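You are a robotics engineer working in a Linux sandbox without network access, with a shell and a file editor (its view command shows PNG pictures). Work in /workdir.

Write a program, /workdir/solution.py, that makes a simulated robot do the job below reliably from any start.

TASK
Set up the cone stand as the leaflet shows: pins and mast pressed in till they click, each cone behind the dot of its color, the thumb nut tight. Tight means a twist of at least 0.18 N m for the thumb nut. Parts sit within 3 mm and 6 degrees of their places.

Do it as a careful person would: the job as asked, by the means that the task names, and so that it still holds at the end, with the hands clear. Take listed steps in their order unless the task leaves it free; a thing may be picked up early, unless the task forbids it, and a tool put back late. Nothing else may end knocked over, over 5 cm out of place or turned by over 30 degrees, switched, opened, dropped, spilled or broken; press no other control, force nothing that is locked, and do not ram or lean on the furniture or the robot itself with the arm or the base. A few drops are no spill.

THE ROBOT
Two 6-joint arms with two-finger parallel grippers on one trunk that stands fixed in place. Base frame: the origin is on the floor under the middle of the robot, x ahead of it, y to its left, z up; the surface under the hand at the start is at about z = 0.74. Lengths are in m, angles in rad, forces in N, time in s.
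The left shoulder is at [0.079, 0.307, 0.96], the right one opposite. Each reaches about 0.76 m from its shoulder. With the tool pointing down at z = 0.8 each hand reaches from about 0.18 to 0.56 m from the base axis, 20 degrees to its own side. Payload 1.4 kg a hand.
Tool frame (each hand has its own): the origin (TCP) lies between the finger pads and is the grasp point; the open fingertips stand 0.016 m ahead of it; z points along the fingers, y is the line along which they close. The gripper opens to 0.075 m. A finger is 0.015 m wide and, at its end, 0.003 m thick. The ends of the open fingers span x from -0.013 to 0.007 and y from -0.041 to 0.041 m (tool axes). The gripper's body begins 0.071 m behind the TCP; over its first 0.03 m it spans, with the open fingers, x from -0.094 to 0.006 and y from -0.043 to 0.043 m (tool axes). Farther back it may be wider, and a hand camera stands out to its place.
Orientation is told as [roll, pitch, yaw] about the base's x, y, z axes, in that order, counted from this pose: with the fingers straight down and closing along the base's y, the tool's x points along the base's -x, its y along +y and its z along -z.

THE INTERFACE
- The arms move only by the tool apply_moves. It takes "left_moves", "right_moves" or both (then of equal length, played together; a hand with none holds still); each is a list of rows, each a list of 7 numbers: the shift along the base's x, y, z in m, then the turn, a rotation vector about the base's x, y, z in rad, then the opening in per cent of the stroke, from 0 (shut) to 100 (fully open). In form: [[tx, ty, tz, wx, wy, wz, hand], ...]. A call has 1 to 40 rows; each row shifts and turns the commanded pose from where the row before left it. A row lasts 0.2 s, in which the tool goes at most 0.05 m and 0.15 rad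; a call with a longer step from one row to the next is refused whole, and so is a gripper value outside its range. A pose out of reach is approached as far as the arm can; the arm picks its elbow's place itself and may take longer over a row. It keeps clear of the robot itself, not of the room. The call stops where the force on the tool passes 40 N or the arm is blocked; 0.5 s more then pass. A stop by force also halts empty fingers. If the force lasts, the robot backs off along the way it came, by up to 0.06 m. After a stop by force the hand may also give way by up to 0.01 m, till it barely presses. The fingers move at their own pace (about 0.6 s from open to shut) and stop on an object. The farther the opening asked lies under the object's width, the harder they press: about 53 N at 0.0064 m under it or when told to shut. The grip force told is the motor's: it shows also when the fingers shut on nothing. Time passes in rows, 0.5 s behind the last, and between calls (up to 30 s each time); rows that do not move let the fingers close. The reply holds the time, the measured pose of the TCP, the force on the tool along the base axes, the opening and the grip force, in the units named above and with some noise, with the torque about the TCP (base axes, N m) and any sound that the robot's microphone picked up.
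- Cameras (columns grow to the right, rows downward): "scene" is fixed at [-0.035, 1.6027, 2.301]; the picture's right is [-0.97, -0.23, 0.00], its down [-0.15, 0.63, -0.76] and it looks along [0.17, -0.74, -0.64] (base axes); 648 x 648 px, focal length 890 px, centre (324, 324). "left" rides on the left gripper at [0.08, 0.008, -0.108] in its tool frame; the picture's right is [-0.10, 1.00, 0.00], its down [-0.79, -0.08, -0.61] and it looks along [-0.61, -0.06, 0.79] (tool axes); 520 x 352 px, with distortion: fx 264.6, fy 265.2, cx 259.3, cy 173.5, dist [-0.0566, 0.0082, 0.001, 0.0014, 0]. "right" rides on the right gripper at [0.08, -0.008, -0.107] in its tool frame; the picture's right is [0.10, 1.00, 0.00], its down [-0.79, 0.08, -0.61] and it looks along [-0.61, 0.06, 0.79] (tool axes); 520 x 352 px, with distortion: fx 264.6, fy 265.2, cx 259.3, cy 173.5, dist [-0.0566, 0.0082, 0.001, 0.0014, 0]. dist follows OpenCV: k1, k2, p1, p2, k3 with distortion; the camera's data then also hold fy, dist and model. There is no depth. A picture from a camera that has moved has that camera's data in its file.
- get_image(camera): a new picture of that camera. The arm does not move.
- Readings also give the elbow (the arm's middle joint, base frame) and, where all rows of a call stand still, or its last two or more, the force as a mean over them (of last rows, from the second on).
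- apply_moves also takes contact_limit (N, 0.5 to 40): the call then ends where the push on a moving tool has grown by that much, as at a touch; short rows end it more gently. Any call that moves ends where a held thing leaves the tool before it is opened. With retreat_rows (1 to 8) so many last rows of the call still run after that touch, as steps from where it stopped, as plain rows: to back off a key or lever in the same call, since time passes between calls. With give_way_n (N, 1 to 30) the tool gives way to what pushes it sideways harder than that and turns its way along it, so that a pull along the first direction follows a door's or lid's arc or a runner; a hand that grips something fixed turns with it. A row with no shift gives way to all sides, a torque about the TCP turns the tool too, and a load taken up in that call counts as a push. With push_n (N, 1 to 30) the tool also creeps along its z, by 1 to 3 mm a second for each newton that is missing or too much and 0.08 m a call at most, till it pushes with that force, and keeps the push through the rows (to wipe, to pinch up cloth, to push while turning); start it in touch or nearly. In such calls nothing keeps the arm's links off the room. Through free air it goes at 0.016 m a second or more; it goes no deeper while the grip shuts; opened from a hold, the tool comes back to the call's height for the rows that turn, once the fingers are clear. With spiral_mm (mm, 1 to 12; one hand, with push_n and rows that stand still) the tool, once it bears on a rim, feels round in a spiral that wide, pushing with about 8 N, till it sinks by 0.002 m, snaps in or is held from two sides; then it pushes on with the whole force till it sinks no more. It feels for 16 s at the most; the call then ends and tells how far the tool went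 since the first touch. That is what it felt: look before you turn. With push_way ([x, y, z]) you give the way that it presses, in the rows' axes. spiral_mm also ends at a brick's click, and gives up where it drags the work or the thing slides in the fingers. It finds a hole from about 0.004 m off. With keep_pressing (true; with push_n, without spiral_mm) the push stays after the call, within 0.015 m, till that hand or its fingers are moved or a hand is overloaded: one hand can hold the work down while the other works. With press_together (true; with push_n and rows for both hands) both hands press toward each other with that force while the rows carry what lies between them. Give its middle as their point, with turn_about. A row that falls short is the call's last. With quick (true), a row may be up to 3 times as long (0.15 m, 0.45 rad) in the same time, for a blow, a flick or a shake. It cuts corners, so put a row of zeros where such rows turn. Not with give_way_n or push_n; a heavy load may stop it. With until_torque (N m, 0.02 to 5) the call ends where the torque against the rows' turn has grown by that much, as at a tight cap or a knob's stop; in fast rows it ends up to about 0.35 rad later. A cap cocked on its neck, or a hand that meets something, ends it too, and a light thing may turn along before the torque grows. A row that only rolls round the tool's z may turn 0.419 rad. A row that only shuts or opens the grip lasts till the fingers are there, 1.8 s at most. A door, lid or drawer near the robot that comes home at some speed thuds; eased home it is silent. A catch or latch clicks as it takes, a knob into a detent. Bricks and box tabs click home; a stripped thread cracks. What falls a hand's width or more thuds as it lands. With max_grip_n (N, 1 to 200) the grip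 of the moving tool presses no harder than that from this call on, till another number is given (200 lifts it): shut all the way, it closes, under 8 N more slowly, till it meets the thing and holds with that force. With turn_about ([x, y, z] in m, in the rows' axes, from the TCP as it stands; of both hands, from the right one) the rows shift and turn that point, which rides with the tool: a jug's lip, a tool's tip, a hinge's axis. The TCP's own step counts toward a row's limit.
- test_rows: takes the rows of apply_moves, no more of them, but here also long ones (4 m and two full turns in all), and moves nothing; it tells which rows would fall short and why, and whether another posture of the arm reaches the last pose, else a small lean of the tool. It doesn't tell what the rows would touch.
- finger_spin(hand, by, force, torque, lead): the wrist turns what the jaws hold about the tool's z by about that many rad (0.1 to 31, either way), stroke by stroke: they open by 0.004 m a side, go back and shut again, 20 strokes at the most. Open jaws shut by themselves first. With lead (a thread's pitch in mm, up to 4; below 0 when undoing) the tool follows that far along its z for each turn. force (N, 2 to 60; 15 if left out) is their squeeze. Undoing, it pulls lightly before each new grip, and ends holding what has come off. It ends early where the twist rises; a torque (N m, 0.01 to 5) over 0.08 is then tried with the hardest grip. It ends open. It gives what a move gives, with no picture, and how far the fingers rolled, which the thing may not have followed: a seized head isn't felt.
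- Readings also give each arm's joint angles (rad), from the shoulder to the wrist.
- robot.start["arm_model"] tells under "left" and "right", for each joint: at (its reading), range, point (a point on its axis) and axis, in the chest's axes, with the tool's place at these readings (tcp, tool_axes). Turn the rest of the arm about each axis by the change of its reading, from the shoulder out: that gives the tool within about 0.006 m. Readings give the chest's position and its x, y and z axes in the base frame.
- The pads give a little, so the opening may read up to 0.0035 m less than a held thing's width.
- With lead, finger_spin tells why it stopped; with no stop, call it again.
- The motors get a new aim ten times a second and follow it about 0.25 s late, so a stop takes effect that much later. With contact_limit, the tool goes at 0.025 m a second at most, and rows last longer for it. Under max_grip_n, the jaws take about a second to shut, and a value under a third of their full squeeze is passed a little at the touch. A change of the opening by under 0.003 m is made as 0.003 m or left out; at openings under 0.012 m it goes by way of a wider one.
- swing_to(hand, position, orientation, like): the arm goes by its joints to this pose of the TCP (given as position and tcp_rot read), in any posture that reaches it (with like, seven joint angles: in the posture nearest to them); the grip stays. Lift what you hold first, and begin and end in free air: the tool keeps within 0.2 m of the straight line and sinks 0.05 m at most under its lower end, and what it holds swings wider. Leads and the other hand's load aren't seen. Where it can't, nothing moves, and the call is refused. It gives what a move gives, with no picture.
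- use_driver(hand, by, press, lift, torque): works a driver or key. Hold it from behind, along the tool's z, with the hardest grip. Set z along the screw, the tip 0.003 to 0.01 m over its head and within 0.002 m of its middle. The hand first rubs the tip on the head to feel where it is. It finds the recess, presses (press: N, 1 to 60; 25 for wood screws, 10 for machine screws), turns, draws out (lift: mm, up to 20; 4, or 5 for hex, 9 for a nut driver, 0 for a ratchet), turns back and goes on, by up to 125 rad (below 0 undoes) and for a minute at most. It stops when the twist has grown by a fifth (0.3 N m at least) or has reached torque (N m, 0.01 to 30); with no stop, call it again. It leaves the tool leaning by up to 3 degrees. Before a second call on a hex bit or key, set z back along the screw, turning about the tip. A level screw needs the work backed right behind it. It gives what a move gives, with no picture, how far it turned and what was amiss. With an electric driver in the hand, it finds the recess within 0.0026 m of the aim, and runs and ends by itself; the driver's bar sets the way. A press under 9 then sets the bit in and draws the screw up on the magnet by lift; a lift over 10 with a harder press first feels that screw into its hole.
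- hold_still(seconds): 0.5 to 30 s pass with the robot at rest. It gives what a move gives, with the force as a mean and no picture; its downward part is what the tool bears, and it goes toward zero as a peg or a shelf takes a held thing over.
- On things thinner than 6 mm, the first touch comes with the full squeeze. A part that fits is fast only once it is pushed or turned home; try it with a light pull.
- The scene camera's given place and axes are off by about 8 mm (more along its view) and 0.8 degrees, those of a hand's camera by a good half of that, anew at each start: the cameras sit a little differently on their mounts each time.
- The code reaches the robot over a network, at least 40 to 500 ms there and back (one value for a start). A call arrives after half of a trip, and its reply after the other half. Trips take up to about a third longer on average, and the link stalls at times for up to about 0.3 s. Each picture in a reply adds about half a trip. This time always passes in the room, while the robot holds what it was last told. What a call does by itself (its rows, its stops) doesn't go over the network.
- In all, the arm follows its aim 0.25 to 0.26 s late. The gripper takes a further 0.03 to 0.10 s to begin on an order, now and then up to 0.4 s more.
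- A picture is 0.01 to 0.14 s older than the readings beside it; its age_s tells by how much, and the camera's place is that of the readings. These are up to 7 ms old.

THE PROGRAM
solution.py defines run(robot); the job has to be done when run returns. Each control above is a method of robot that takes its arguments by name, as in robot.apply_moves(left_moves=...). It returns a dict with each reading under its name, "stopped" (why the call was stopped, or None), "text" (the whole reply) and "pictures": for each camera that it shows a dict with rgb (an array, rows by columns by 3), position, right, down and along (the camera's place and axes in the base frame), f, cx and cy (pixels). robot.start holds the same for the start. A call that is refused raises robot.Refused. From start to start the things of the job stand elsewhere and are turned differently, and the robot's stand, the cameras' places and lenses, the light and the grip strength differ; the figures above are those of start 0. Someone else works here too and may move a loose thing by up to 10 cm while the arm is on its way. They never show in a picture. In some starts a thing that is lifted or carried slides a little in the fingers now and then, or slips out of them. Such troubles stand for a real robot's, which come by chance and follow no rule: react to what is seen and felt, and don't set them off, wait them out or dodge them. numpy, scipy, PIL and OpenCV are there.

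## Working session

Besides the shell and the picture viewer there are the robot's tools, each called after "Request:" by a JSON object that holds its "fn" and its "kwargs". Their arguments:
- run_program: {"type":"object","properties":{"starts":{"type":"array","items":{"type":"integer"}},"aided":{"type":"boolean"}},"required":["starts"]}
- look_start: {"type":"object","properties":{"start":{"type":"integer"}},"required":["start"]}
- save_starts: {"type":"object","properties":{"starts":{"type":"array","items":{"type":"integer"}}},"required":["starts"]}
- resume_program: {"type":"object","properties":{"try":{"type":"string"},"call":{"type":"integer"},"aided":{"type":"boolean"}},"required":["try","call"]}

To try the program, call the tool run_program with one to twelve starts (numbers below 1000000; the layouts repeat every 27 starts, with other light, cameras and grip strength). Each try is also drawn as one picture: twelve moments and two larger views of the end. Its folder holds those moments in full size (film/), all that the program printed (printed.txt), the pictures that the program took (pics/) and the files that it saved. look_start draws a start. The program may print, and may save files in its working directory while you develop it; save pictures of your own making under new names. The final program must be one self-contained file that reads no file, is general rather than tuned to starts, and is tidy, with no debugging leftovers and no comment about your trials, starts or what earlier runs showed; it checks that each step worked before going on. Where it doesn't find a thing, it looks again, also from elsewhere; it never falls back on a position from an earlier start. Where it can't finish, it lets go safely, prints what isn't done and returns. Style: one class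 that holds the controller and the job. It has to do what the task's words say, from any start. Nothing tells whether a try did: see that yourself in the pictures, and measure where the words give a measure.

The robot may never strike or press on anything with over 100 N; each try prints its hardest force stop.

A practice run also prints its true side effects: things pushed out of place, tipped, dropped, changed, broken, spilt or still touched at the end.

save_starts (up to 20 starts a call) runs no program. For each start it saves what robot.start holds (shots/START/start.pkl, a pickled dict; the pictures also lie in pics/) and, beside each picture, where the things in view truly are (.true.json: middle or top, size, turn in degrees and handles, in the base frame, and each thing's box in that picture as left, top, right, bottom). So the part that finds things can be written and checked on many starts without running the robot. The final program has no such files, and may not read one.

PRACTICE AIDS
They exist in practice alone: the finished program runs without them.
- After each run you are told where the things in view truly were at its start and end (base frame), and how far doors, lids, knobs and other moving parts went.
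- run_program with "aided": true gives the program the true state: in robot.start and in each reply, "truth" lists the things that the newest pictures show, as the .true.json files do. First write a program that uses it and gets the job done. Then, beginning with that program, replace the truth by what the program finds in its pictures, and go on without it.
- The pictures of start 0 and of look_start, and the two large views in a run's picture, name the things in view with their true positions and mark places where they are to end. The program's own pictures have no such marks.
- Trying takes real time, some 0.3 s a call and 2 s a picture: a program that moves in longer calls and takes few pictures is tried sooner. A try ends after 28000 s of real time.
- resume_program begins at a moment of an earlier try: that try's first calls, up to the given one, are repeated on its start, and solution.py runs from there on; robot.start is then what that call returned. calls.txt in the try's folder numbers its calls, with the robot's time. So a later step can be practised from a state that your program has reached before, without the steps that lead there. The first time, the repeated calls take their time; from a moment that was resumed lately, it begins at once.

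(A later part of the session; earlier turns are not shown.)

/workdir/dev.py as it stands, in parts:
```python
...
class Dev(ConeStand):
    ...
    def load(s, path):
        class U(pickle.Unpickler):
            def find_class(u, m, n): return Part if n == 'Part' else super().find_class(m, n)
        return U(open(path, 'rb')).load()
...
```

```bash
cd /workdir; cat src/f_plan.py; sed -n 1,271p src/a_geo.py
```

```text
    # ---- planning a grasp

    def grasp_pose(self, part, way):
        """The tool's pose for taking a part.

        A way gives the hand's azimuth in the part's frame, its lean, its roll, the share of the part's
        tilt that it follows, and how far past the part's middle it grips.
        """
        spec, tipped = GRIPS[part.kind], np.cross(UP, part.frame[:3, 2])
        level = turn(-unit(tipped) * tilt_of(part.frame) * (1 - way.follow * (tilt_of(part.frame) > 5 * DEG)))
        frame = pose(carry(part.frame @ spin(way.azimuth), (way.past, 0, spec.height)), level @ part.frame[:3, :3])
        tool = (frame @ spin(way.azimuth) @ pose(rotation=turn((way.roll, 0, 0)))
                @ hand_pose((0, 0, 0), 0, way.lean) @ shift(z=-spec.ahead))
        tips = balls_at(tool, hand_balls(spec.wide)[:FINGER_BALLS])
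        return pose(frame[:3, 2] * max(0.0, TABLE + 2 * MM - (tips[:, 2] - tips[:, 3]).min())) @ tool

    def ease(self, hand, tools, opening, others, own, least=None):
        """Up to 1: how much room the joints and the hand have at all of some poses; 0 if too little.

        Only the gripper's body has to keep clear of the blocks called own.
        """
        poses, least = [], least or self.least
        for tool in tools:
            poses.append(self.joints(hand, tool))
            if joint_room(poses[-1]) < 0.25 * least:
                return 0.0
        worst = 1.0
        for q in poses:
            balls = self.balls(hand, q, opening, False)
            worst = min(worst, joint_room(q) / 0.2, clearance(balls, others) / 0.015,
                        clearance(balls[FINGER_BALLS:], own) / 0.015)
            if balls[0, 0] < 0.33:    # the robot keeps off its own body by its readings
                worst = min(worst, clearance(balls_at(forward(hand.side, q)[0], hand_balls(opening)), TRUNK) / 0.015 - 0.33)
            if worst < least:
                return 0.0
        return worst * (1 - 0.04 * abs(poses[0][5]) - 0.1 * abs(poses[0][4] - math.pi / 2))

    def surroundings(self, part, place=None):
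        """The blocks of other things, and those of a part and of what it sits in or goes into."""
        parent = part.parent if place is None else place.parent
        spot = (part.frame if place is None else place_frame(place))[:2, 3]
        near = [p for p in self.parts if p is part or p.frame is not None and parent is not None and (
            p is self.base is parent or p.kind != 'rack' and norm(p.frame[:2, 3] - spot) < 0.01)]
        own = [piece for p in near if p is not part or place is None for piece in blocks_of(p)]
        return np.array(self.blocks(near)), np.array([floor(TRAY - 0.004)] + self.rims + own)

    def taking(self, hand, part, way, others, own, least=None):
        """The ease of a grasp; it is less near a tray's rim, out of the camera's sight, or like one that failed."""
        spec, tool = GRIPS[part.kind], self.grasp_pose(part, way)
        tools = [tool, shift(z=spec.lift) @ tool, tool @ shift(z=-0.045), tool @ shift(z=-0.09)]
        ease = self.ease(hand, tools, spec.wide, others, own, least)
        if ease == 0:
            return ease
        if tool[2, 3] < RIM + 0.04:
            tips = np.vstack([balls_at(tool, hand_balls(width)[:FINGER_BALLS]) for width in (spec.wide, spec.width)])
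            ease *= np.clip(0.6 + clearance(tips, self.rims) / 0.01, 0.25, 1)
        for start, loss in ((tools[2], 0.8), (tools[3], 0.4)) if tool[0, 3] < 0.3 else ():
            if clearance(np.linspace([*place_of(start @ hand.mount), 0], [*place_of(tool), 0], 16), TRUNK) < 0.003:
                ease *= loss
        misses = [gap(failed, tool) for other, failed in self.failures if other is hand]
        return ease * 0.3 ** sum(norm(miss[:3]) < 0.02 and norm(miss[3:]) < 12 * DEG for miss in misses)

    def styles(self, part, fetching):
        """Each hand's name with each lean and offset that it may hold a part with."""
        grips = [(lean, 0) for lean in GRIPS[part.kind].leans] + FETCHING.get(part.kind, []) * fetching
        return [(hand.name, *grip) for hand in self.hands for grip in grips]

    def takings(self, part, fetching=False):
        """For each style: the ease of the best way to take a part, and that way."""
        spec, blocks, found = GRIPS[part.kind], self.surroundings(part), {}
        fits = [(1, 0)] + [(0.5, 0), (0, 0)] * (tilt_of(part.frame) > 5 * DEG)
        fits += [(1, roll) for roll in (-9, 9, -17, 17) + (-24, 24) * fetching if part.parent is None]
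        for name, lean, past in self.styles(part, fetching):
            hand, best = self.hands[name == 'right'], (0.0, None)
            for follow, roll in fits:
                worth = 1 - (abs(roll) + (1 - follow) * tilt_of(part.frame) / DEG) / 30
                for azimuth in spec.azimuths if worth > best[0] else ():
                    way = Record(azimuth=azimuth * DEG, lean=lean * DEG, follow=follow, roll=roll * DEG, past=past * MM)
                    best = max(best, (worth * self.taking(hand, part, way, *blocks), way), key=lambda pair: pair[0])
            found[name, lean, past] = best
        return found

    def settings(self, hand, part, grip, place):
        """The ease of setting a part down at a place, for each turn about the place's z."""
        spec, blocks, eases = GRIPS[part.kind], self.surroundings(part, place), {}
        for angle in spec.turns:
            tool = place_frame(place) @ spin(angle * DEG) @ inverse(grip)
            tools = [tool, shift(z=place.entry + HOVER) @ tool, tool @ shift(z=-0.05)]
            eases[angle] = self.ease(hand, tools, spec.width + 0.014, *blocks)
        return eases

    @staticmethod
    def widest_stroke(eases):
        """The longest run of turns (degrees, lowest and highest) that are all easy."""
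        runs = [list(run) for easy, run in itertools.groupby(range(-360, 360, 15), lambda a: eases[a % 360] > 0.35)
                if easy]
        longest = max(runs, key=len, default=[0])
        return longest[0], longest[-1]

    def leavings(self, part, place, styles):
        """For each style: the ease of the best way to set a part down at a place."""
        return {(name, *grip): max(self.settings(self.hands[name == 'right'], part, plain_grip(part, *grip), place).values())
                for name, *grip in styles}

    def softness(self, hand, tool, point):
        """How far the command has to lead for each newton that a point is pressed down with."""
        q = self.joints_for(hand, tool)
        pressing = q + lead_for(hand.side, q, point, -UP)
        return norm(place_of(forward(hand.side, pressing)[0]) - place_of(forward(hand.side, q)[0]))

    def firm_plan(self, part):
        """The grasp of a part in its place that presses it best, or turns it farthest at a stroke."""
        plans = []
        for (name, lean, _), (ease, way) in self.takings(part).items():
            hand = self.hands[name == 'right']
            if ease > 0 and part is self.nut:
                low, high = self.widest_stroke(self.settings(hand, part, plain_grip(part, lean), part.place))
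                middle = Record(azimuth=(low + high) / 2 * DEG, lean=lean * DEG, follow=1, roll=0, past=0)
                way = middle if self.taking(hand, part, middle, *self.surroundings(part)) else way
                ease = min(ease, 0.5) * min(high - low, 165) / 165 * (1 - 0.005 * lean)
            elif ease > 0:
                ease = min(ease, 0.5) * MM / self.softness(hand, self.grasp_pose(part, way), place_of(part.frame))
            plans.append(Record(part=part, hand=hand, way=way, ease=ease))
        best = max(plans, key=lambda plan: plan.ease)
        if best.ease == 0:
            raise RuntimeError(f'there is no way to fasten the {part.kind}')
        return best

    def pair_up(self, part, place, takings, leavings):
        """The best plan that takes a part to a place; its ease is 0 if there is none."""
        def ease(style):
            _, lean, past = style
            worth = (1 - 0.012 * abs(lean - GRIPS[part.kind].leans[0])) * (0.85 - 0.003 * abs(past) if past else 1)
            return min(takings[style][0], leavings.get(style, 0)) * worth

        style = max(takings, key=ease)
        return Record(part=part, place=place, hand=self.hands[style[0] == 'right'], way=takings[style][1], ease=ease(style))

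    def next_plan(self, parts, places):
        """Shares places out among parts and chooses what to do first: far places before near ones."""
        takings = [self.takings(part) for part in parts]
        leavings = [self.leavings(parts[0], place, takings[0]) for place in places]
        table = [[self.pair_up(part, place, taking, leaving) for place, leaving in zip(places, leavings)]
                 for part, taking in zip(parts, takings)]
        choices = [[row[k] for row, k in zip(table, order)] for order in itertools.permutations(range(len(places)))]
        plans = max((plans for plans in choices if all(p.part.colour == p.place.colour for p in plans)),
                    key=lambda plans: sum(math.log(plan.ease + 0.01) for plan in plans))
        return max(plans, key=lambda plan: (
            min(plan.ease, 0.4), round(norm(place_of(place_frame(plan.place)) - shoulder(plan.hand.side)), 2),
            plan.ease))

    def spare_places(self, part, keep_out=()):
        """Places on free, level ground where a part can be set down, the best first."""
        half_x, half_y, radius = np.array(SHAPES[part.kind][0][:3]) * MM
        reach = [int(size / CELL) * 2 + 1 for size in (half_x + radius + 0.008, 0.8 * half_y + radius + 0.008)]
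        blocks, spots = np.array(self.clutter + self.part_blocks([part]) + list(keep_out)), []
        for ground, height in ((self.bare, TABLE), (self.tray, TRAY)):
            level = cv2.erode(np.uint8(ground), np.ones(reach, np.uint8))[::3, ::3] > 0
            for x, y in CELLS[::3, ::3][level]:
                away = math.hypot(x - 0.06, abs(y) - 0.3)
                if 0.24 < away < 0.55:
                    room = clearance(balls_at(shift(x, y, height), BALLS[part.kind]), blocks)
                    if room > 0.012:
                        spots.append((abs(away - 0.36) + 0.25 * abs(y) + 0.2 * norm(part.frame[:2, 3] - (x, y))
                                      - 4 * min(room, 0.045), x, y, height))
        chosen = []
        for _, *spot in sorted(spots):
            if len(chosen) < 20 and all(norm(np.subtract(spot, other)) > 0.045 for other in chosen):
                chosen.append(spot)
        return [new_place(part.kind, None, shift(*spot)) for spot in chosen]

    def spare_place(self, part):
        """Where a held part can be put down for now."""
        for place in self.spare_places(part):
            if max(self.settings(part.hand, part, part.grip, place).values()) > 0:
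                return place
        raise RuntimeError(f'there is no place to put the {part.kind} down')

    def spare_plan(self, part, places, keep_out=()):
        """A plan that sets a part down on the ground, from where it can reach one of its places; or None."""
        takings = {style: taking for style, taking in self.takings(part, True).items() if taking[0] > 0}
        onward = [self.leavings(part, place, self.styles(part, False)) for place in places]
        origin, best = part.frame, None
        for place in self.spare_places(part, keep_out) if takings and part.kind not in RACK_SEATS else ():
            plan = self.pair_up(part, place, takings, self.leavings(part, place, takings))
            if plan.ease > (best.ease if best else 0) and places:
                part.frame = place.seat
                again = self.takings(part)
                plan.ease = min(plan.ease, max(self.pair_up(part, None, again, leaving).ease for leaving in onward))
                part.frame = origin
            if best is None or plan.ease > best.ease:
                best = plan
            if best.ease > 0.55:
                break
        return best if best and best.ease > 0 else None

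    def clearing_plan(self, part):
        """A plan that takes away what keeps the hands from a part, or None.  The mast waits in its socket."""
        near = [other for other in self.parts if other is not part and other.kind in ORDER[1:] and not other.place
                and other.moves < 3 and norm(other.frame[:2, 3] - part.frame[:2, 3]) < 0.25]
        for other in sorted(near, key=lambda other: norm(other.frame[:2, 3] - part.frame[:2, 3])):
            frame, other.frame = other.frame, None
            helps = any(ease for ease, _ in self.takings(part, True).values())
            other.frame = frame
            if helps:
                plan = (self.next_plan([other], self.free_places('mast')) if other is self.mast
                        else self.spare_plan(other, [], [block(part.frame, 0, 0, 0.14, TABLE, TABLE + 0.1)]))
                if plan and plan.ease > 0:
                    return plan
        return None

    def best_move(self, parts, places):
        """The plan for the next of some parts, or for a move that makes it easier."""
        plan = self.next_plan(parts, places)
        if plan.ease < 0.35 and plan.part.moves < 2 or plan.ease == 0 and plan.part.moves < 4:
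            spare = self.spare_plan(plan.part, [place for place in places if place.colour == plan.part.colour])
            if spare and spare.ease > 1.4 * plan.ease:
                return spare
        return plan if plan.ease > 0 else self.clearing_plan(plan.part) or plan
"""Sets up the cone stand: pins, holders, cones, mast, guide bar and thumb nut.

The arms' readings are off by millimetres and degrees, so the hand cameras do the measuring.
Each camera is first tied to its fingers, then both arms are calibrated on the stand's base, and
every part is found by fitting its outline to the edges in a picture.  Poses are 4 x 4 matrices.
"""
import copy
import functools
import itertools
import math
import re
from types import SimpleNamespace as Record

import cv2
import numpy as np
from scipy.linalg import block_diag
from scipy.ndimage import distance_transform_edt
from scipy.spatial.transform import Rotation

MM = 0.001
DEG = math.pi / 180
UP = np.array([0.0, 0.0, 1.0])
TABLE, TRAY, RIM = 0.74, 0.748, 0.755   # heights of the table, a tray's floor and its rim

# ------------------------------------------------------------------------------------ poses


def turn(vector):
    """Rotation matrix of a rotation vector."""
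    return cv2.Rodrigues(np.asarray(vector, float))[0]


def turn_of(matrix):
    """Rotation vector of a rotation matrix."""
    return Rotation.from_matrix(matrix[:3, :3]).as_rotvec()


def pose(position=(0, 0, 0), rotation=np.eye(3)):
    result = np.eye(4)
    result[:3, :3], result[:3, 3] = rotation, position
    return result


def shift(x=0.0, y=0.0, z=0.0):
    return pose((x, y, z))


def spin(angle):
    return pose(rotation=turn(UP * angle))


def on_table(x, y, yaw):
    return shift(x, y, TABLE) @ spin(yaw)


def nudge(step):
    """Pose of a six-vector: a shift and a rotation vector."""
    return pose(step[:3], turn(step[3:]))


def gap(start, end):
    """The six-vector that leads from one pose to another, in the first one's axes."""
    between = inverse(start) @ end
    return np.r_[between[:3, 3], turn_of(between)]


def inverse(frame):
    return pose(-frame[:3, 3] @ frame[:3, :3], frame[:3, :3].T)


def carry(frame, points):
    return np.asarray(points) @ frame[:3, :3].T + frame[:3, 3]


def place_of(frame):
    return frame[:3, 3]


def heading(frame):
    return math.atan2(frame[1, 0], frame[0, 0])


def tilt_of(frame):
    return math.acos(min(1.0, frame[2, 2]))


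def wrap(angle, period=2 * math.pi):
    return (angle + period / 2) % period - period / 2


def norm(vectors):
    return np.linalg.norm(vectors, axis=-1)


def unit(vectors):
    return vectors / (norm(vectors)[..., None] + 1e-12)


def skew(v):
    return np.array([[0, -v[2], v[1]], [v[2], 0, -v[0]], [-v[1], v[0], 0]])


def transport(frame):
    """Matrix that turns a six-vector in a frame's axes into one in its parent's axes."""
    rotation = frame[:3, :3]
    return np.block([[rotation, skew(frame[:3, 3]) @ rotation], [np.zeros((3, 3)), rotation]])


def spread(*sigmas):
    return np.diag(np.square(sigmas))


FINGERS_DOWN = np.diag([-1.0, 1.0, -1.0])


def hand_pose(position, yaw, lean):
    """Tool pose that faces along yaw, with the fingers leaning forward from straight down."""
    return pose(position, turn(UP * yaw) @ turn([0, -lean, 0]) @ FINGERS_DOWN)


# -------------------------------------------------------------------------------------- arm

SHOULDER_OUT, UPPER_ARM, FOREARM, WRIST = 0.02, 0.264, (0.245, 0.06), 0.074
WRIST_TO_TOOL = np.array([0.044, 0.0, 0.1663])
TOOL_AXES = np.array([[0, 0, 1.0], [0, 1, 0], [-1, 0, 0]])
JOINT_LOW = np.array([-2.0, -1.535, 0.035, -1.535, 0.035, -2.059])
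JOINT_HIGH = np.array([2.0, 2.059, 3.054, 1.535, 3.106, 2.059])
JOINT_LAG = np.array([6, 13, 10, 10, 10, 8]) * 1e-3   # how far friction keeps each joint behind
JOINT_STIFFNESS = np.array([80, 80, 80, 10, 10, 10.0])
# An arm's errors, and how large they may be: the joints' offsets, three joints' sag under the arm's
# weight, the tool's six-vector and the shoulder's shift.
ARM_ERRORS = np.r_[15, 20, 12, 50, 40, 50, 3, 3, 3, 2, 1, 3, 8, 4, 12, 30, 30, 30] * 1e-3


def shoulder(side):
    """Where the first joint's axis is; side is 1 for the right arm and -1 for the left."""
    return np.array([0.06, -0.3 * side, 0.96])


def rest_pose(side):
    return hand_pose((0.24, -0.45 * side, 1.03), -0.6 * side, 20 * DEG)


def forward(side, q):
    """Tool pose, joint places and joint axes for six joint angles."""
    first = turn((0, 0, side * q[0]))
    upper = first @ turn((0, q[1], 0))
    fore = upper @ turn((0, q[2] - math.pi / 2, 0))
    wrist = fore @ turn((0, q[3], 0))
    swung = wrist @ turn((0, 0, side * (math.pi / 2 - q[4])))
    tool = swung @ turn((side * q[5], 0, 0)) @ TOOL_AXES
    places = np.cumsum([shoulder(side), SHOULDER_OUT * first[:, 0], UPPER_ARM * upper[:, 2],
                        fore @ (FOREARM[0], 0, FOREARM[1]), WRIST * wrist[:, 0], 0 * UP], axis=0)
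    axes = np.array([side * UP, *[first[:, 1]] * 3, -side * wrist[:, 2], side * swung[:, 0]])
    return pose(places[5] + tool @ WRIST_TO_TOOL, tool), places, axes


def backward(side, tool):
    """Joint angles for a tool pose, or None if it is too far."""
    wrist = carry(tool, -WRIST_TO_TOOL) - shoulder(side)
    swing = math.atan2(wrist[1], wrist[0])
    m = turn((0, 0, -swing)) @ tool[:3, :3] @ TOOL_AXES.T
    pitch = math.atan2(-m[2, 0], m[0, 0])
    out = math.hypot(wrist[0], wrist[1]) - SHOULDER_OUT - WRIST * math.cos(pitch)
    up = wrist[2] + WRIST * math.sin(pitch)
    fore = math.hypot(*FOREARM)
    cosine = (out * out + up * up - UPPER_ARM ** 2 - fore ** 2) / (2 * UPPER_ARM * fore)
    if abs(cosine) > 1:
        return None
    bend = math.acos(cosine)
    q2 = math.atan2(out, up) - math.atan2(fore * math.sin(bend), UPPER_ARM + fore * cosine)
    q3 = bend + math.atan2(FOREARM[1], FOREARM[0])
    return np.array([side * swing, q2, q3, pitch - q2 - q3 + math.pi / 2,
                     math.pi / 2 - side * math.asin(max(-1.0, min(1.0, m[1, 0]))),
                     side * math.atan2(-m[1, 2], m[1, 1])])


def joint_room(q):
    """How far the joints are from their ends and the elbow from being stretched."""
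    if q is None:
        return -1.0
    return min((q - JOINT_LOW).min(), (JOINT_HIGH - q).min(), (q[2] - 0.4) / 3)


def lead_for(side, q, point, force):
    """How far the command must lead the soft joints for them to put a force on a point."""
    _, places, axes = forward(side, q)
    return (np.cross(point - places, force) * axes).sum(1) / JOINT_STIFFNESS


def weight_torques(q):
    """Rough torque of the arm's own weight on the shoulder, elbow and wrist."""
    fore = q[1] + q[2] - math.pi / 2
    wrist = 1.6 * math.cos(fore + q[3])
    elbow = wrist + 4.5 * math.cos(fore - 0.24)
    return np.array([elbow + 7.6 * math.sin(q[1]), elbow, wrist])


def joint_errors(errors, q):
    """True minus read joint angles."""
    return errors[:6] + np.r_[0, errors[6:9] * weight_torques(q), 0, 0]


def true_tool(side, errors, q):
    return pose(errors[15:]) @ forward(side, q + joint_errors(errors, q))[0] @ nudge(errors[9:15])


def arm_doubt(side):
    """The covariance of an arm's errors, given that straight ahead they move the TCP by little."""
    tool = hand_pose(shoulder(side) + (0.3, 0, -0.08), 0, 0)
    q = backward(side, tool)
    slopes = np.array([place_of(true_tool(side, 1e-5 * axis, q) - tool) for axis in np.eye(18)]) / 1e-5
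    return np.linalg.inv(spread(*1 / ARM_ERRORS) + slopes @ slopes.T / (3 * MM) ** 2)


def read_joints(side, errors, tool):
    """The joint readings at which the tool truly has this pose, or None."""
    true = backward(side, pose(-errors[15:]) @ tool @ inverse(nudge(errors[9:15])))
    if true is None:
        return None
    return true - joint_errors(errors, true - errors[:6])


# -------------------------------------------------------------------------------- clearance

FINGER_BALLS = 24


@functools.lru_cache(64)
def hand_balls(opening):
    """Balls (x, y, z, radius) in the tool frame that fill the fingers, gripper and camera."""
    finger = [(4, 1.5, 13, 3), (-4, 1.5, 13, 3), (3, 3, 0, 4), (-12, 3, 0, 4), (2, 5, -15, 6),
              (-25, 5, -15, 6), (-2, 9, -35, 10), (-22, 9, -35, 10), (-40, 7, -35, 8),
              (-6, 14, -58, 15), (-32, 14, -58, 15), (-58, 12, -58, 14)]
    balls = [(x, s * (y + opening / MM / 2), z, r) for x, y, z, r in finger for s in (-1, 1)]
    balls += [(x, y, -85, 20) for x in (-12, -44, -76) for y in (-28, 0, 28)]
    balls += [(-44, 0, -125, 35), (-44, 0, -165, 38), (-95, 0, -165, 35)]
    balls += [(x, 0, -118, 9) for x in (0, 20, 40, 60)] + [(88, 0, -118, 19)]
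    return np.array(balls) * MM


def block(frame, half_x, half_y, radius, low, high):
    """An upright obstacle with a rounded rectangle as its footprint."""
    return [*frame[:2, 3], heading(frame), half_x, half_y, radius, low, high]


def floor(height):
    return block(shift(0.6), 0.45, 1.2, 0.0, 0.6, height)


def clearance(balls, blocks):
    """Least distance from any of the balls to any of the blocks."""
    x, y, yaw, half_x, half_y, radius, low, high = np.asarray(blocks).T
    dx, dy, z = balls[:, :1] - x, balls[:, 1:2] - y, balls[:, 2:3]
    along = np.maximum(abs(dx * np.cos(yaw) + dy * np.sin(yaw)) - half_x, 0)
    across = np.maximum(abs(dy * np.cos(yaw) - dx * np.sin(yaw)) - half_y, 0)
    beside, above = np.hypot(along, across) - radius, np.maximum(low - z, z - high)
    outside = np.hypot(np.maximum(beside, 0), np.maximum(above, 0))
    return (outside + np.minimum(np.maximum(beside, above), 0) - balls[:, 3:]).min()


def apart(balls, others):
    """Least distance between two sets of balls."""
    return (norm(balls[:, None, :3] - others[:, :3]) - balls[:, 3:] - others[:, 3]).min()


def limb_balls(side, q):
    """Balls along the forearm and the hand, as wide as the robot keeps its arms apart."""
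    flange, places, _ = forward(side, q)
    line = [*np.linspace(places[2], places[3], 7), *np.linspace(places[4], carry(flange, (-0.044, 0, -0.09)), 4)]
    return np.c_[line, np.full(len(line), 0.075)]
```

```bash
cd /workdir; sed -n 520,625p runs/031_start43/log.txt | cut -c1-200
```

```text
[571 t1078]     at [ 0.1  0.9 31.7] ERR [-0.1 -0.  -0.3] tilt 1.4/1
[572 t1080]   press 0 w0.0 aim 23.7 at [ 0.   0.8 23.9] rot [0.1 0.2 0.1] F [-6.2  2.6 -2.9]
[573 t1082]   press 0 w0.0 aim 15.9 at [-1.1 -0.7 13.8] rot [-0.   0.2 -0.1] F [ 9.8 -3.8  1.5]
[574 t1083]   press 0 w0.0 aim 5.8 at [1.  0.5 6.7] rot [-0.1 -0.5 -0.2] F [ 7.4 -3.   1.1]
[575 t1084]   press 0 w0.0 aim -1.3 at [-1.  -2.1  4.5] rot [-1.1  0.2  0.3] F [0.  1.3 4.1]
[576 t1088]   press scrub 0.0 at [-0.8 -1.7 -0.2] rot [-0.7 -0.3 -0.2]
[578 t1088] measure bar [0.88, 0.87] marks 109/126 grip [ 1.   1.7  0.1  0.2  0.2 -0.1]
[578 t1088]     at [ 0.2 -0.  -0.1] ERR [ 0.2  0.  -0.1] tilt 0.5/1
[582 t1093] confirm bar [0.86, 0.84] [ 0.5  0.3 -0.7 -0.2  0.3 -0.3]
[582 t1093]   placed True ERR [0. 0. 0.] tilt 0.0/0
[582 t1093] checkpoint 16_nut call 582 cpu 179
[582 t1093] GRASP nut  left az 90 lean 26 follow 1 roll 0 past 0 ease 0.88 [512.5 263.9 744.5] yaw -90.0 tilt 1.1
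[586 t1106]   fit sight nut 0.94 d [-1.6  2.8  3. ] z 747.6 tilt 0.4
[588 t1108]   fit check_surroundings nut 0.31 d [3.5 0.3 0.9] z 748.4 tilt 28.7
[588 t1108] TROUBLE RuntimeError('the nut has been moved') ['fit_next:2304', 'take:1921', 'hold:1913', 'grasp:2453', 'grasp:1892', 'sight:1959', 'check_surroundings:1538']
[588 t1108] recover
[600 t1130]   fit find_lost nut 0.86 d [ 0.9 -0.5  1.2] z 745.2 tilt 2.0
[600 t1130] GRASP nut  left az 165 lean 32 follow 1 roll 0 past 0 ease 0.64 [500.9 323.5 745.2] yaw -90.2 tilt 2.0
[603 t1136]   fit sight nut 0.86 d [-2.6  1.4  2.3] z 747.6 tilt 1.8
[605 t1138]   fit sight nut 0.82 d [ 0.4 -0.8  0.1] z 747.7 tilt 2.7
[607 t1140]   fit sight nut 0.83 d [ 0.3 -0.6  0.3] z 747.9 tilt 0.3
[609 t1144]   shut 25.2
[611 t1146]    wide [0.69] [0.55] [-2.2  0.8  0.1  2.3  9.4 -0.1]
[611 t1146] measure nut [0.69] marks 0/0 grip [ 1.1 -0.2 -0.4 -0.3 -1.2 -0.1]
[611 t1146] DELIVER nut bar [472.5  12.2 939. ] yaw -0.1 tilt 0.0
[612 t1154]   lookouts [array([-197.3, -212.5,   80.8])] 0.69
[615 t1158] measure nut [0.92] marks 681/771 grip [-0.3 -1.6  0.9  0.1  1.2  0.3]
[615 t1158]     at [ 1.7 -1.1 47.7] ERR [ 0.5 -0.   0.2] tilt 1.2/1
[616 t1161]     stroke [-0.7 -0.2  1.6  0.1 -0.2 -0.1] sag [ -1.9 -17.2  33.3 -28.2  -0.6  -0.5] lag [ 4.5 14.4  6.6 10.8 11.8  8.5]
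[617 t1163]     stroke [-0.2  0.2  0.1  0.1  0.3  0.2] sag [ -2.4 -14.6  28.4 -23.   -2.1  -2.7] lag [ 4.6 13.9  5.6  9.7 12.1  8.9]
[619 t1163] measure nut [1.0, 0.95] marks 822/921 grip [ 0.6  2.5 -1.  -0.2 -0.3 -0.3]
[619 t1163]     at [-1.4 -2.4 14. ] ERR [-0.4  0.6 -0.5] tilt 0.2/0
[620 t1167]     stroke [-0.2  0.   0.9  0.3  0.3 -0.2] sag [ -1.5 -12.2  25.5 -19.7   0.6  -1.5] lag [ 4.4 13.4  5.   9.1 11.6  8.7]
[622 t1167] measure nut [1.0, 0.97] marks 827/914 grip [ 0.1  0.2 -0.6  0.1 -0.2 -0.1]
[622 t1167]     at [ 0.  -0.3 15.4] ERR [ 0.  -0.2 -0.1] tilt 0.4/0
[623 t1169]   press 0 w0.0 aim 7.4 at [ 0.  -1.1 10.3] rot [0.2 0.4 0.1] F [0. 0. 1.]
[624 t1171]   press 0 w0.0 aim 3.5 at [1.3 0.6 8.8] rot [0.1 0.3 0.2] F [-0.5 -0.6  3.7]
[625 t1173]   press 2 w0.8 aim 3.5 at [-1.  -2.2  8.5] rot [ 0.2  0.3 -0.4] F [ 1.  -0.2  4.8]
[626 t1175]   press 3 w1.6 aim 3.5 at [-0.6  0.8  3.8] rot [0.1 0.  0.6] F [-1.1  0.1  4.9]
[628 t1175] measure nut [0.96] marks 823/918 grip [-0.7  0.4  2.2  0.1  0.1 -0.9]
[628 t1175]     at [-0.   0.2  6. ] ERR [-0.   0.2 -0.5] tilt 0.3/0
[630 t1182]    >> left hand out of reach, approached as far as the arm can: row 1 (row 1: the arm can't take that pose from this posture; short by 0.0 m and 0.07 rad)
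[631 t1184]     swing -203->-150 h 6.5 Tz -0.11 lag 0.010 open 38.1 [ 5.5  4.7 -9.7]
[632 t1185]     swing -150->-150 h 6.5 Tz -0.04 lag 0.009 open 38.1 [  5.    3.6 -10.2]
[633 t1186]     swing -150->-150 h 6.5 Tz -0.08 lag 0.010 open 38.1 [  5.3   2.8 -10.7]
[634 t1188]     swing -150->-165 h 6.5 Tz 0.15 lag 0.004 open 38.1 [ 4.1  2.2 -9.1]
[635 t1190]     swing -165->-195 h 6.5 Tz 0.19 lag -0.001 open 38.1 [-0.3  1.3 -9.6]
[636 t1191]     swing -195->-225 h 6.5 Tz 0.16 lag 0.000 open 38.1 [ -7.6   4.9 -10.2]
[637 t1193]     swing -225->-255 h 6.5 Tz 0.14 lag 0.018 open 38.1 [ -8.8  12.  -10.6]
[639 t1198]     swing -255->-150 h 6.5 Tz -0.08 lag 0.002 open 38.1 [  7.3  -2.5 -10.6]
[640 t1199]     swing -150->-150 h 6.5 Tz -0.03 lag 0.005 open 38.1 [  8.4  -1.4 -10.8]
[641 t1200]     swing -150->-150 h 6.5 Tz 0.00 lag 0.007 open 38.1 [  7.5  -3.3 -11. ]
[643 t1204]     swing -150->-165 h 6.5 Tz 0.53 lag 0.039 open 24.0 [  8.6   0.1 -10.2]
[645 t1207]     swing -165->-150 h 6.5 Tz -0.10 lag 0.006 open 38.1 [  9.8  -2.2 -10.7]
[646 t1208]     swing -150->-150 h 6.5 Tz -0.16 lag 0.007 open 38.1 [  9.6  -2.7 -10.6]
[647 t1209]     swing -150->-150 h 6.5 Tz -0.15 lag 0.007 open 38.1 [  9.6  -2.7 -10.6]
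[649 t1213]     swing -150->-165 h 6.4 Tz 0.26 lag 0.023 open 24.3 [  8.9  -1.5 -11.3]
[651 t1216]     swing -165->-150 h 6.4 Tz -0.12 lag 0.005 open 38.4 [ 10.1  -5.5 -10.7]
[652 t1217]     swing -150->-150 h 6.4 Tz -0.04 lag 0.014 open 38.4 [ 11.9  -4.3 -10.2]
[653 t1218]     swing -150->-150 h 6.4 Tz -0.02 lag 0.001 open 38.4 [ 10.4  -5.9 -10.1]
[655 t1222]     swing -150->-165 h 6.4 Tz 0.27 lag 0.021 open 24.3 [ 10.   -0.9 -10.6]
[656 t1223]     swing -165->-195 h 6.3 Tz 0.18 lag -0.009 open 24.0 [  8.1  -7.4 -10.3]
[657 t1225]     swing -195->-225 h 6.2 Tz 0.10 lag -0.018 open 24.0 [  4.2 -11.2 -11.5]
[658 t1227]     swing -225->-255 h 6.1 Tz 0.16 lag -0.013 open 24.0 [ -0.4 -11.7 -10.5]
[660 t1232]     swing -255->-150 h 6.1 Tz -1.40 lag -0.216 open 40.8 [-57.1 -36.8 -29.6]
[661 t1233]     swing -150->-150 h 6.1 Tz -1.71 lag -0.210 open 40.8 [-56.2 -35.3 -29.7]
[662 t1235]     swing -150->-150 h 6.1 Tz -1.82 lag -0.205 open 40.8 [-55.3 -34.6 -29.3]
[664 t1240]     swing -150->-255 h 5.8 Tz 1.76 lag 0.215 open 33.0 [ -6.   16.2 -32.7]
[666 t1245]     swing -255->-150 h 5.8 Tz -0.97 lag -0.060 open 39.3 [-25.7   0.3 -31. ]
[667 t1247]     swing -150->-150 h 5.8 Tz -1.07 lag -0.058 open 39.3 [-25.4   1.3 -31.7]
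[668 t1248]     swing -150->-150 h 5.8 Tz -0.98 lag -0.058 open 39.3 [-25.6   1.5 -31.4]
[670 t1251]     swing -150->-165 h 5.8 Tz -0.84 lag -0.055 open 28.8 [-20.8  -0.5 -31.9]
[671 t1253]     swing -165->-195 h 5.7 Tz 0.25 lag 0.062 open 22.8 [-16.8   3.4 -31.7]
[673 t1257]     swing -195->-150 h 5.7 Tz -1.12 lag -0.048 open 40.2 [-18.6  -1.4 -32. ]
[674 t1258]     swing -150->-150 h 5.7 Tz -1.08 lag -0.047 open 40.2 [-17.8  -0.8 -32. ]
[675 t1260]     swing -150->-150 h 5.7 Tz -1.08 lag -0.046 open 40.2 [-17.4  -0.3 -32.1]
[677 t1263]     swing -150->-165 h 5.7 Tz -1.79 lag -0.093 open 22.2 [-10.3  11.6 -32.3]
[678 t1265]     swing -165->-195 h 5.6 Tz 0.91 lag 0.144 open 21.6 [ -8.5  23.1 -31.2]
[680 t1268]     swing -195->-150 h 5.6 Tz -1.11 lag 0.001 open 40.5 [ -3.6  16.4 -33. ]
[681 t1270]     swing -150->-150 h 5.6 Tz -1.19 lag -0.002 open 40.5 [ -4.4  15.4 -33.2]
[682 t1271]     swing -150->-150 h 5.6 Tz -1.24 lag -0.008 open 40.8 [ -6.2  13.5 -31.6]
[684 t1274]     swing -150->-165 h 5.5 Tz 0.55 lag 0.061 open 21.6 [-14.6  -1.3 -33.1]
[688 t1277] confirm nut [0.19] [-0.2  1.9  0.8 -0.4 -0.1 -0. ]
[688 t1277]   fit confirm nut 0.21 d [-10.8   2.3   3. ] z 942.0 tilt 0.4
[688 t1277] TROUBLE RuntimeError('the nut has not stayed in its place') ['fit_next:2311', 'deliver:2460', 'deliver:1981', 'finish:2105', 'confirm:2477', 'confirm:2191']
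[688 t1277] recover
[690 t1281]    >> left hand out of reach, approached as far as the arm can: row 1 (row 1: the arm can't take that pose from this posture; short by 0.0 m and 0.052 rad)
[708 t1308] TROUBLE RuntimeError('the left camera does not find the base') ['recover:2342', 'seek_base:1385']
[708 t1308] recover
[725 t1332] TROUBLE RuntimeError('the left camera does not find the base') ['recover:2342', 'seek_base:1385']
[725 t1332] recover
[742 t1356] TROUBLE RuntimeError('the left camera does not find the base') ['recover:2342', 'seek_base:1385']
[742 t1356] recover
[759 t1380] TROUBLE RuntimeError('the left camera does not find the base') ['recover:2342', 'seek_base:1385']
[759 t1380] recover
[776 t1404] TROUBLE RuntimeError('the left camera does not find the base') ['recover:2342', 'seek_base:1385']
[776 t1404] recover
[793 t1428] TROUBLE RuntimeError('the left camera does not find the base') ['recover:2342', 'seek_base:1385']
[793 t1428] checkpoint 17_nut call 793 cpu 191
```

```bash
cd /workdir; cat > t45.py <<'EOF'
import pickle,sys,numpy as np
np.set_printoptions(precision=3,suppress=True,linewidth=200)
run,a,b,h=sys.argv[1],int(sys.argv[2]),int(sys.argv[3]),sys.argv[4]
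d=pickle.load(open(f'runs/{run}/log.pkl','rb'))
for n,name,r in d['calls']:
    if a<=n<=b and h+'_position' in r: print(n,name,r['time_s'],np.array(r[h+'_position']),np.array(r[h+'_tcp_rot']),np.array(r[h+'_joint angles']),r[h+'_opening'])
EOF
python3 t45.py 031_start43 624 640 left; sed -n 626,636p runs/031_start43/calls.txt | cut -c1-400
```

```text
624 apply_moves 1170.8 [0.472 0.01  0.973] [-0.014 -0.614 -0.674] [ 0.6    0.513  0.     1.278  0.74   1.515 -0.061] 0.0252
625 apply_moves 1172.8 [0.47  0.008 0.973] [-0.014 -0.613 -0.683] [ 0.606  0.513  0.     1.279  0.74   1.511 -0.063] 0.0252
626 apply_moves 1174.8 [0.47  0.011 0.968] [-0.016 -0.606 -0.667] [ 0.602  0.511  0.     1.299  0.726  1.518 -0.052] 0.0252
629 apply_moves 1179.8 [0.47  0.011 0.968] [-0.014 -0.608 -0.665] [ 0.602  0.511  0.     1.299  0.726  1.52  -0.052] 0.0252
630 apply_moves 1181.5 [0.47  0.01  0.969] [-0.018 -0.609 -0.667] [ 0.602  0.511  0.     1.297  0.726  1.517 -0.052] 0.0381
631 apply_moves 1183.9 [0.471 0.01  0.959] [-0.1   -0.614  0.318] [0.698 0.616 0.    1.154 0.929 2.021 0.88 ] 0.0381
632 apply_moves 1185.1 [0.471 0.008 0.958] [-0.094 -0.604  0.312] [0.698 0.628 0.    1.133 0.948 2.014 0.881] 0.0381
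633 apply_moves 1186.3 [0.47  0.008 0.958] [-0.084 -0.602  0.307] [0.7   0.641 0.    1.112 0.965 2.018 0.883] 0.0381
634 apply_moves 1187.7 [0.47  0.008 0.96 ] [-0.058 -0.618  0.023] [0.681 0.56  0.    1.248 0.803 1.908 0.593] 0.0381
635 apply_moves 1189.5 [0.467 0.01  0.961] [-0.023 -0.634 -0.529] [0.623 0.478 0.    1.388 0.644 1.606 0.077] 0.0381
636 apply_moves 1191.3 [0.463 0.016 0.96 ] [-0.007 -0.609 -1.058] [ 0.555  0.517  0.     1.312  0.768  1.285 -0.424] 0.0381
637 apply_moves 1193.1 [0.465 0.023 0.959] [ 0.004 -0.604 -1.564] [ 0.497  0.674  0.     1.04   1.105  1.052 -0.979] 0.0381
638 apply_moves 1194.1 [0.465 0.023 0.959] [ 0.004 -0.602 -1.564] [ 0.497  0.674  0.     1.04   1.105  1.052 -0.979] 0.0381
639 apply_moves 1198.1 [0.473 0.003 0.957] [-0.085 -0.616  0.302] [0.709 0.651 0.    1.1   0.955 2.028 0.88 ] 0.0381
640 apply_moves 1199.3 [0.474 0.004 0.957] [-0.084 -0.6    0.303] [0.702 0.665 0.    1.073 0.979 2.016 0.881] 0.0381
626 1174.8 s apply_moves
627 1175.1 s get_image
628 1175.6 s get_image
629 1179.8 s apply_moves
630 1181.5 s apply_moves
631 1183.9 s apply_moves
632 1185.1 s apply_moves
633 1186.3 s apply_moves
634 1187.7 s apply_moves
635 1189.5 s apply_moves
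636 1191.3 s apply_moves
```

```bash
cd /workdir; grep -n "out of reach" runs/0[23]*/log.txt | cut -c1-260 | head -50
```

```text
runs/024_start16/log.txt:472:[609 t1139]    >> left hand out of reach, approached as far as the arm can: row 3 (row 3: the arm is stretched; short by 0.008 m and 0.017 rad)
runs/024_start16/log.txt:473:[609 t1139] TROUBLE RuntimeError('the left arm was stopped: out of reach') ['fit_next:1906', 'deliver:2054', 'deliver:1686', 'release:1791', 'slide:977', 'follow:968', 'send:917']
runs/027_start8/log.txt:196:[303 t597]    >> right hand out of reach, approached as far as the arm can: row 1 (row 1: the arm can't take that pose from this posture; short by 0.0 m and 0.052 rad)
runs/030_start27/log.txt:269:[325 t583]    >> right hand out of reach, approached as far as the arm can: row 3 (row 3: the arm would meet the robot's body; short by 0.004 m and 0.017 rad) | heard: snap
runs/030_start53/log.txt:264:[327 t635]    >> left hand out of reach, approached as far as the arm can: row 1 (row 1: the arm would meet the robot's body; short by 0.006 m and 0.0 rad)
runs/030_start53/log.txt:265:[327 t635] TROUBLE RuntimeError('the left arm was stopped (out of reach)') ['fit_next:2241', 'take:1881', 'hold:1873', 'grasp:2390', 'grasp:1856', 'slide:1090', 'follow:1083']
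runs/030_start53/log.txt:628:[760 t1597]    >> right hand out of reach, approached as far as the arm can: row 2 (row 2: the arm would meet the robot's body; short by 0.005 m and 0.0 rad)
runs/030_start53/log.txt:629:[760 t1597] TROUBLE RuntimeError('the right arm was stopped (out of reach)') ['fit_next:2241', 'take:1881', 'hold:1873', 'grasp:2390', 'grasp:1856', 'slide:1090', 'follow:1083']
runs/030_start53/log.txt:634:[776 t1632]    >> right hand out of reach, approached as far as the arm can: row 4 (row 4: the arm would meet the robot's body; short by 0.006 m and 0.0 rad)
runs/030_start53/log.txt:635:[776 t1632] TROUBLE RuntimeError('the right arm was stopped (out of reach)') ['fit_next:2241', 'take:1881', 'hold:1873', 'grasp:2390', 'grasp:1856', 'slide:1090', 'follow:1083']
runs/030_start53/log.txt:640:[792 t1666]    >> right hand out of reach, approached as far as the arm can: row 3 (row 3: the arm would meet the robot's body; short by 0.007 m and 0.0 rad)
runs/030_start53/log.txt:641:[792 t1666] TROUBLE RuntimeError('the right arm was stopped (out of reach)') ['fit_next:2241', 'take:1881', 'hold:1873', 'grasp:2390', 'grasp:1856', 'slide:1090', 'follow:1083']
runs/031_start29/log.txt:618:[718 t1307]    >> left hand out of reach, approached as far as the arm can: row 1 (row 1: the arm can't take that pose from this posture; short by 0.0 m and 0.052 rad)
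runs/031_start36/log.txt:587:[659 t1183]    >> left hand out of reach, approached as far as the arm can: row 1 (row 1: the arm can't take that pose from this posture; short by 0.0 m and 0.07 rad)
runs/031_start38/log.txt:288:[309 t557]    >> right hand out of reach, approached as far as the arm can: row 3 (row 3: the arm would meet the robot's body; short by 0.011 m and 0.017 rad)
runs/031_start38/log.txt:289:[309 t557] TROUBLE RuntimeError('the right arm was stopped (out of reach)') ['fit_next:2304', 'take:1921', 'hold:1913', 'grasp:2453', 'grasp:1895', 'slide:1101', 'follow:1094']
runs/031_start38/log.txt:298:[338 t617]    >> right hand out of reach, approached as far as the arm can: row 3 (row 3: the arm would meet the robot's body; short by 0.012 m and 0.0 rad)
runs/031_start38/log.txt:299:[338 t617] TROUBLE RuntimeError('the right arm was stopped (out of reach)') ['fit_next:2304', 'take:1921', 'hold:1913', 'grasp:2453', 'grasp:1895', 'slide:1101', 'follow:1094']
runs/031_start38/log.txt:572:[660 t1175]    >> left hand out of reach, approached as far as the arm can: row 1 (row 1: the arm can't take that pose from this posture; short by 0.0 m and 0.07 rad)
runs/031_start43/log.txt:561:[630 t1182]    >> left hand out of reach, approached as far as the arm can: row 1 (row 1: the arm can't take that pose from this posture; short by 0.0 m and 0.07 rad)
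runs/031_start43/log.txt:606:[690 t1281]    >> left hand out of reach, approached as far as the arm can: row 1 (row 1: the arm can't take that pose from this posture; short by 0.0 m and 0.052 rad)
runs/031_start59/log.txt:310:[333 t721]    >> left hand out of reach, approached as far as the arm can: row 8 (row 8: the arm would meet the other arm; short by 0.003 m and 0.035 rad)
runs/031_start59/log.txt:311:[333 t721] TROUBLE RuntimeError('the left arm was stopped (out of reach)') ['fit_next:2311', 'deliver:2460', 'deliver:1980', 'insert:2033', 'line_up:2064', 'hover:2056', 'stroke:1109', 'follow:1094']
runs/031_start80/log.txt:641:[714 t1265]    >> left hand out of reach, approached as far as the arm can: row 1 (row 1: the arm can't take that pose from this posture; short by 0.0 m and 0.07 rad)
```

```bash
cd /workdir; p(){ echo == $1; sed -n $(($2-5)),$(($2+2))p runs/$1/log.txt | cut -c1-170; }; p 027_start8 196; p 031_start29 618; p 031_start36 587; p 031_start38 572; p 031_start80 641; for s in 58 59 34 37 41 44 39; do echo == $s; grep -B5 -m1 "swing" runs/031_start$s/log.txt | cut -c1-150; done
```

```text
== 027_start8
[297 t584]   press 2 w0.8 aim -3.0 at [0.9 1.1 0.8] rot [ 0.5 -0.1  0.3] F [-1.6 -1.2  3.8]
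[298 t586]   press 3 w1.6 aim -3.0 at [0.9 1.3 0.4] rot [ 0.1  0.3 -0.1] F [-1.3 -1.2  5.3]
[302 t592]    wide [0.81, 0.85, 0.77] [0.81, 0.85, 0.78] [ 0. -0.  0.  0. -0. -0.]
[302 t592] measure bar [0.81, 0.85, 0.77] marks 261/290 grip [ 0.2 -0.8 -1.6 -0.4 -0.2  0. ]
[302 t592]     at [ 0.7  0.4 -0.6] ERR [ 0.5  0.8 -0.6] tilt 0.2/1
[303 t597]    >> right hand out of reach, approached as far as the arm can: row 1 (row 1: the arm can't take that pose from this posture; short by 0.0 m and 0.052 rad)
[306 t598] confirm bar [0.87, 0.85] [ 0.3  0.3 -0.4  0.1  0.5 -0.1]
[306 t598]   placed True ERR [-0.2  0.5  0. ] tilt 0.0/0
== 031_start29
[709 t1284]     swing -150->-180 h 6.2 Tz 0.10 lag 0.007 open 24.5 [ 1.5  1.5 -2. ]
[711 t1289]     swing -180->-75 h 6.2 Tz -0.09 lag -0.003 open 38.2 [-1.   0.3 -1.7]
[713 t1295]     swing -75->-180 h 5.9 Tz 0.08 lag 0.006 open 24.5 [ 2.   1.8 -1.2]
[715 t1300]     swing -180->-75 h 5.9 Tz -0.08 lag 0.002 open 38.2 [-0.2  0.2  0.8]
[717 t1306]     swing -75->-180 h 5.6 Tz 0.13 lag 0.004 open 24.5 [1.8 0.7 0.3]
[718 t1307]    >> left hand out of reach, approached as far as the arm can: row 1 (row 1: the arm can't take that pose from this posture; short by 0.0 m and 0.052 rad)
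[719 t1311]     swing -180->-75 h 5.6 Tz -0.09 lag -0.005 open 38.5 [-8.8  0.3 -8.5]
[720 t1312]     swing -75->-75 h 5.6 Tz 0.04 lag -0.004 open 38.5 [-8.1  1.9 -9.4]
== 031_start36
[652 t1170]     swing -112->-150 h 6.5 Tz 0.07 lag 0.001 open 38.0 [-0.5  0.6  0.8]
[654 t1174]     swing -150->-60 h 6.5 Tz 0.00 lag -0.002 open 38.0 [-0.4  1.2  0.8]
[656 t1178]     swing -60->-75 h 6.5 Tz 0.08 lag 0.008 open 24.7 [ 0.   0.2 -0.3]
[657 t1179]     swing -75->-112 h 6.4 Tz 0.09 lag 0.008 open 24.7 [-0.4 -0.  -0.3]
[658 t1181]     swing -112->-150 h 6.3 Tz 0.08 lag 0.016 open 24.7 [ 0.4  0.6 -0.9]
[659 t1183]    >> left hand out of reach, approached as far as the arm can: row 1 (row 1: the arm can't take that pose from this posture; short by 0.0 m and 0.07 rad)
[660 t1187]     swing -150->-60 h 6.3 Tz -1.09 lag -0.149 open 42.6 [-40.1  -3.  -18. ]
[661 t1188]     swing -60->-60 h 6.3 Tz -1.45 lag -0.143 open 42.6 [-39.1  -1.4 -19.4]
== 031_start38
[653 t1159]     swing -75->-105 h 6.4 Tz 0.08 lag 0.010 open 24.5 [1.1 0.7 0.1]
[654 t1161]     swing -105->-135 h 6.3 Tz 0.07 lag 0.009 open 24.1 [0.8 0.2 0.2]
[655 t1162]     swing -135->-165 h 6.2 Tz 0.07 lag 0.015 open 24.1 [ 1.5 -0.6  1. ]
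[657 t1168]     swing -165->-60 h 6.2 Tz -0.07 lag -0.001 open 38.2 [-0.1  0.3  1.6]
[659 t1173]     swing -60->-165 h 5.9 Tz 0.13 lag 0.017 open 24.1 [ 1.4 -0.4  1.2]
[660 t1175]    >> left hand out of reach, approached as far as the arm can: row 1 (row 1: the arm can't take that pose from this posture; short by 0.0 m and 0.07 rad)
[661 t1178]     swing -165->-60 h 5.9 Tz -1.81 lag -0.226 open 42.8 [-53.2 -10.9 -17.7]
[662 t1179]     swing -60->-60 h 5.9 Tz -2.13 lag -0.212 open 42.8 [-52.6 -10.7 -17.9]
== 031_start80
[707 t1250]     swing -180->-195 h 6.5 Tz 0.15 lag 0.017 open 24.9 [ 1.5  1.  -0.6]
[708 t1252]     swing -195->-232 h 6.4 Tz 0.08 lag 0.018 open 24.6 [ 0.5  0.9 -2.2]
[709 t1254]     swing -232->-270 h 6.3 Tz 0.17 lag 0.013 open 24.6 [ 1.9  1.6 -0.8]
[711 t1258]     swing -270->-180 h 6.3 Tz -0.07 lag -0.002 open 37.7 [-1.  -1.  -0.3]
[713 t1263]     swing -180->-270 h 6.0 Tz 0.05 lag 0.013 open 24.9 [ 0.6  1.9 -0.9]
[714 t1265]    >> left hand out of reach, approached as far as the arm can: row 1 (row 1: the arm can't take that pose from this posture; short by 0.0 m and 0.07 rad)
[715 t1268]     swing -270->-180 h 6.0 Tz -2.20 lag -0.229 open 42.3 [-44.8  -5.9 -19.2]
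[716 t1270]     swing -180->-180 h 6.0 Tz -2.22 lag -0.217 open 42.6 [-43.9  -5.3 -19.2]
== 58
[627 t1180] measure nut [0.95, 0.97] marks 943/1053 grip [0.7 0.6 0.  0.  0.2 0. ]
[627 t1180]     at [ 0.7 -0.4 16.5] ERR [ 0.7  0.1 -0. ] tilt 0.2/1
[628 t1183]   press 0 w0.0 aim 8.5 at [0.1 0.4 6.5] rot [-0.1 -0.  -0.1] F [ 6.5 -4.6  1.7]
[630 t1183] measure nut [0.95, 1.0] marks 938/1052 grip [ 0.3  0.1 -0.5  0.  -0.2 -0.2]
[630 t1183]     at [0.  0.1 6. ] ERR [ 0.  -0.3 -0.5] tilt 0.3/0
[633 t1192]     swing -120->-75 h 6.5 Tz -0.07 lag 0.002 open 38.1 [1.6 1.6 4.9]
== 59
[730 t1568] GRASP nut  right az 38 lean 44 follow 1 roll 0 past 0 ease 0.32 [459.2 -28.5 945.1] yaw -3.1 tilt 0.0
[735 t1581]   fit sight nut 0.79 d [-0.7 -2.3 -1. ] z 944.1 tilt 0.4
[737 t1583]   fit sight nut 0.92 d [-0.2 -2.  -1.8] z 943.2 tilt 0.2
[739 t1586]   fit sight nut 0.78 d [-3.9 -3.2 -0.6] z 944.5 tilt 0.8
[740 t1589]   shut 25.0
[742 t1593]     swing 0->60 h 6.1 Tz -0.04 lag 0.006 open 37.9 [-1.2  1.8  0.8]
== 34
[656 t1321] GRASP nut  right az 22 lean 20 follow 1 roll 0 past 0 ease 0.37 [ 398.7 -131.9  944.9] yaw 0.6 tilt 0.0
[661 t1334]   fit sight nut 0.88 d [-0.8 -0.3  1.1] z 946.0 tilt 0.5
[663 t1337]   fit sight nut 0.89 d [-0.3 -1.5  1.1] z 945.9 tilt 0.5
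[665 t1339]   fit sight nut 0.94 d [-0.3 -1.6  0.1] z 945.0 tilt 0.1
[666 t1342]   shut 25.0
[668 t1346]     swing -0->75 h 5.9 Tz -0.02 lag -0.001 open 38.0 [0.8 0.7 1.1]
== 37
[637 t1085]     at [-0.1 -0.2 17.2] ERR [ 0.8 -0.5 -0.3] tilt 0.7/1
[638 t1087]   press 0 w0.0 aim 9.2 at [-0.3 -1.5 12.3] rot [ 0.5 -0.2 -0.2] F [ 1.1 -0.6  1.7]
[639 t1088]   press 2 w0.8 aim 4.3 at [0.9 0.5 4.4] rot [-0.   0.1  0.5] F [-1.7  1.   2.9]
[641 t1088] measure nut [0.97] marks 816/937 grip [ 0.7 -0.3  1.7 -0.2 -0.1  0.1]
[641 t1088]     at [0.2 0.  6. ] ERR [ 0.2 -0.2 -0.5] tilt 0.2/0
[644 t1096]     swing -119->-75 h 6.5 Tz -0.06 lag 0.002 open 37.9 [0.  0.7 3.6]
== 41
[773 t1456] measure nut [1.0, 0.89] marks 786/884 grip [ 0.   0.3  0.4 -0.2 -0.3 -0.1]
[773 t1456]     at [ 0.1  0.1 13.9] ERR [0.1 0.6 0.4] tilt 0.4/0
[774 t1458]   press 0 w0.0 aim 5.9 at [-0.2 -0.1  7. ] rot [ 0.4 -0.4 -0.1] F [ 3.9 -6.2  0.9]
[776 t1458] measure nut [1.0, 0.89] marks 784/886 grip [-0.3  0.1 -0.8 -0.4  0.1 -0.5]
[776 t1458]     at [0.1 0.  6.1] ERR [ 0.1 -0.4 -0.4] tilt 0.3/0
[779 t1467]     swing -121->-75 h 6.5 Tz -0.03 lag 0.003 open 38.2 [2.5 0.8 1.7]
== 44
[748 t1306] GRASP nut  right az 38 lean 38 follow 1 roll 0 past 0 ease 0.33 [432.2 -92.  945.1] yaw -3.3 tilt 0.0
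[753 t1316]   fit sight nut 0.95 d [-1.  -1.2  0.1] z 945.2 tilt 0.1
[755 t1318]   fit sight nut 0.95 d [-1.4 -1.4 -0.9] z 944.2 tilt 0.2
[757 t1320]   fit sight nut 0.97 d [-1.7 -0.6 -0.6] z 944.5 tilt 0.4
[758 t1322]   shut 24.4
[760 t1326]     swing -0->60 h 6.1 Tz -0.07 lag 0.000 open 38.4 [ 1.7 -0.2  2.5]
== 39
[642 t1274] GRASP nut  right az 30 lean 44 follow 1 roll 0 past 0 ease 0.28 [448.4  25.4 944.9] yaw 4.3 tilt 0.0
[647 t1285]   fit sight nut 0.90 d [-1.7 -2.5 -0.3] z 944.6 tilt 0.3
[649 t1288]   fit sight nut 0.88 d [ 1.1 -2.3 -1.4] z 943.5 tilt 0.1
[651 t1290]   fit sight nut 0.79 d [ 1.2 -2.3 -1.7] z 943.2 tilt 0.5
[652 t1293]   shut 24.1
[654 t1296]     swing 0->60 h 5.9 Tz -0.04 lag -0.002 open 38.1 [-0.2  0.6  3. ]
```

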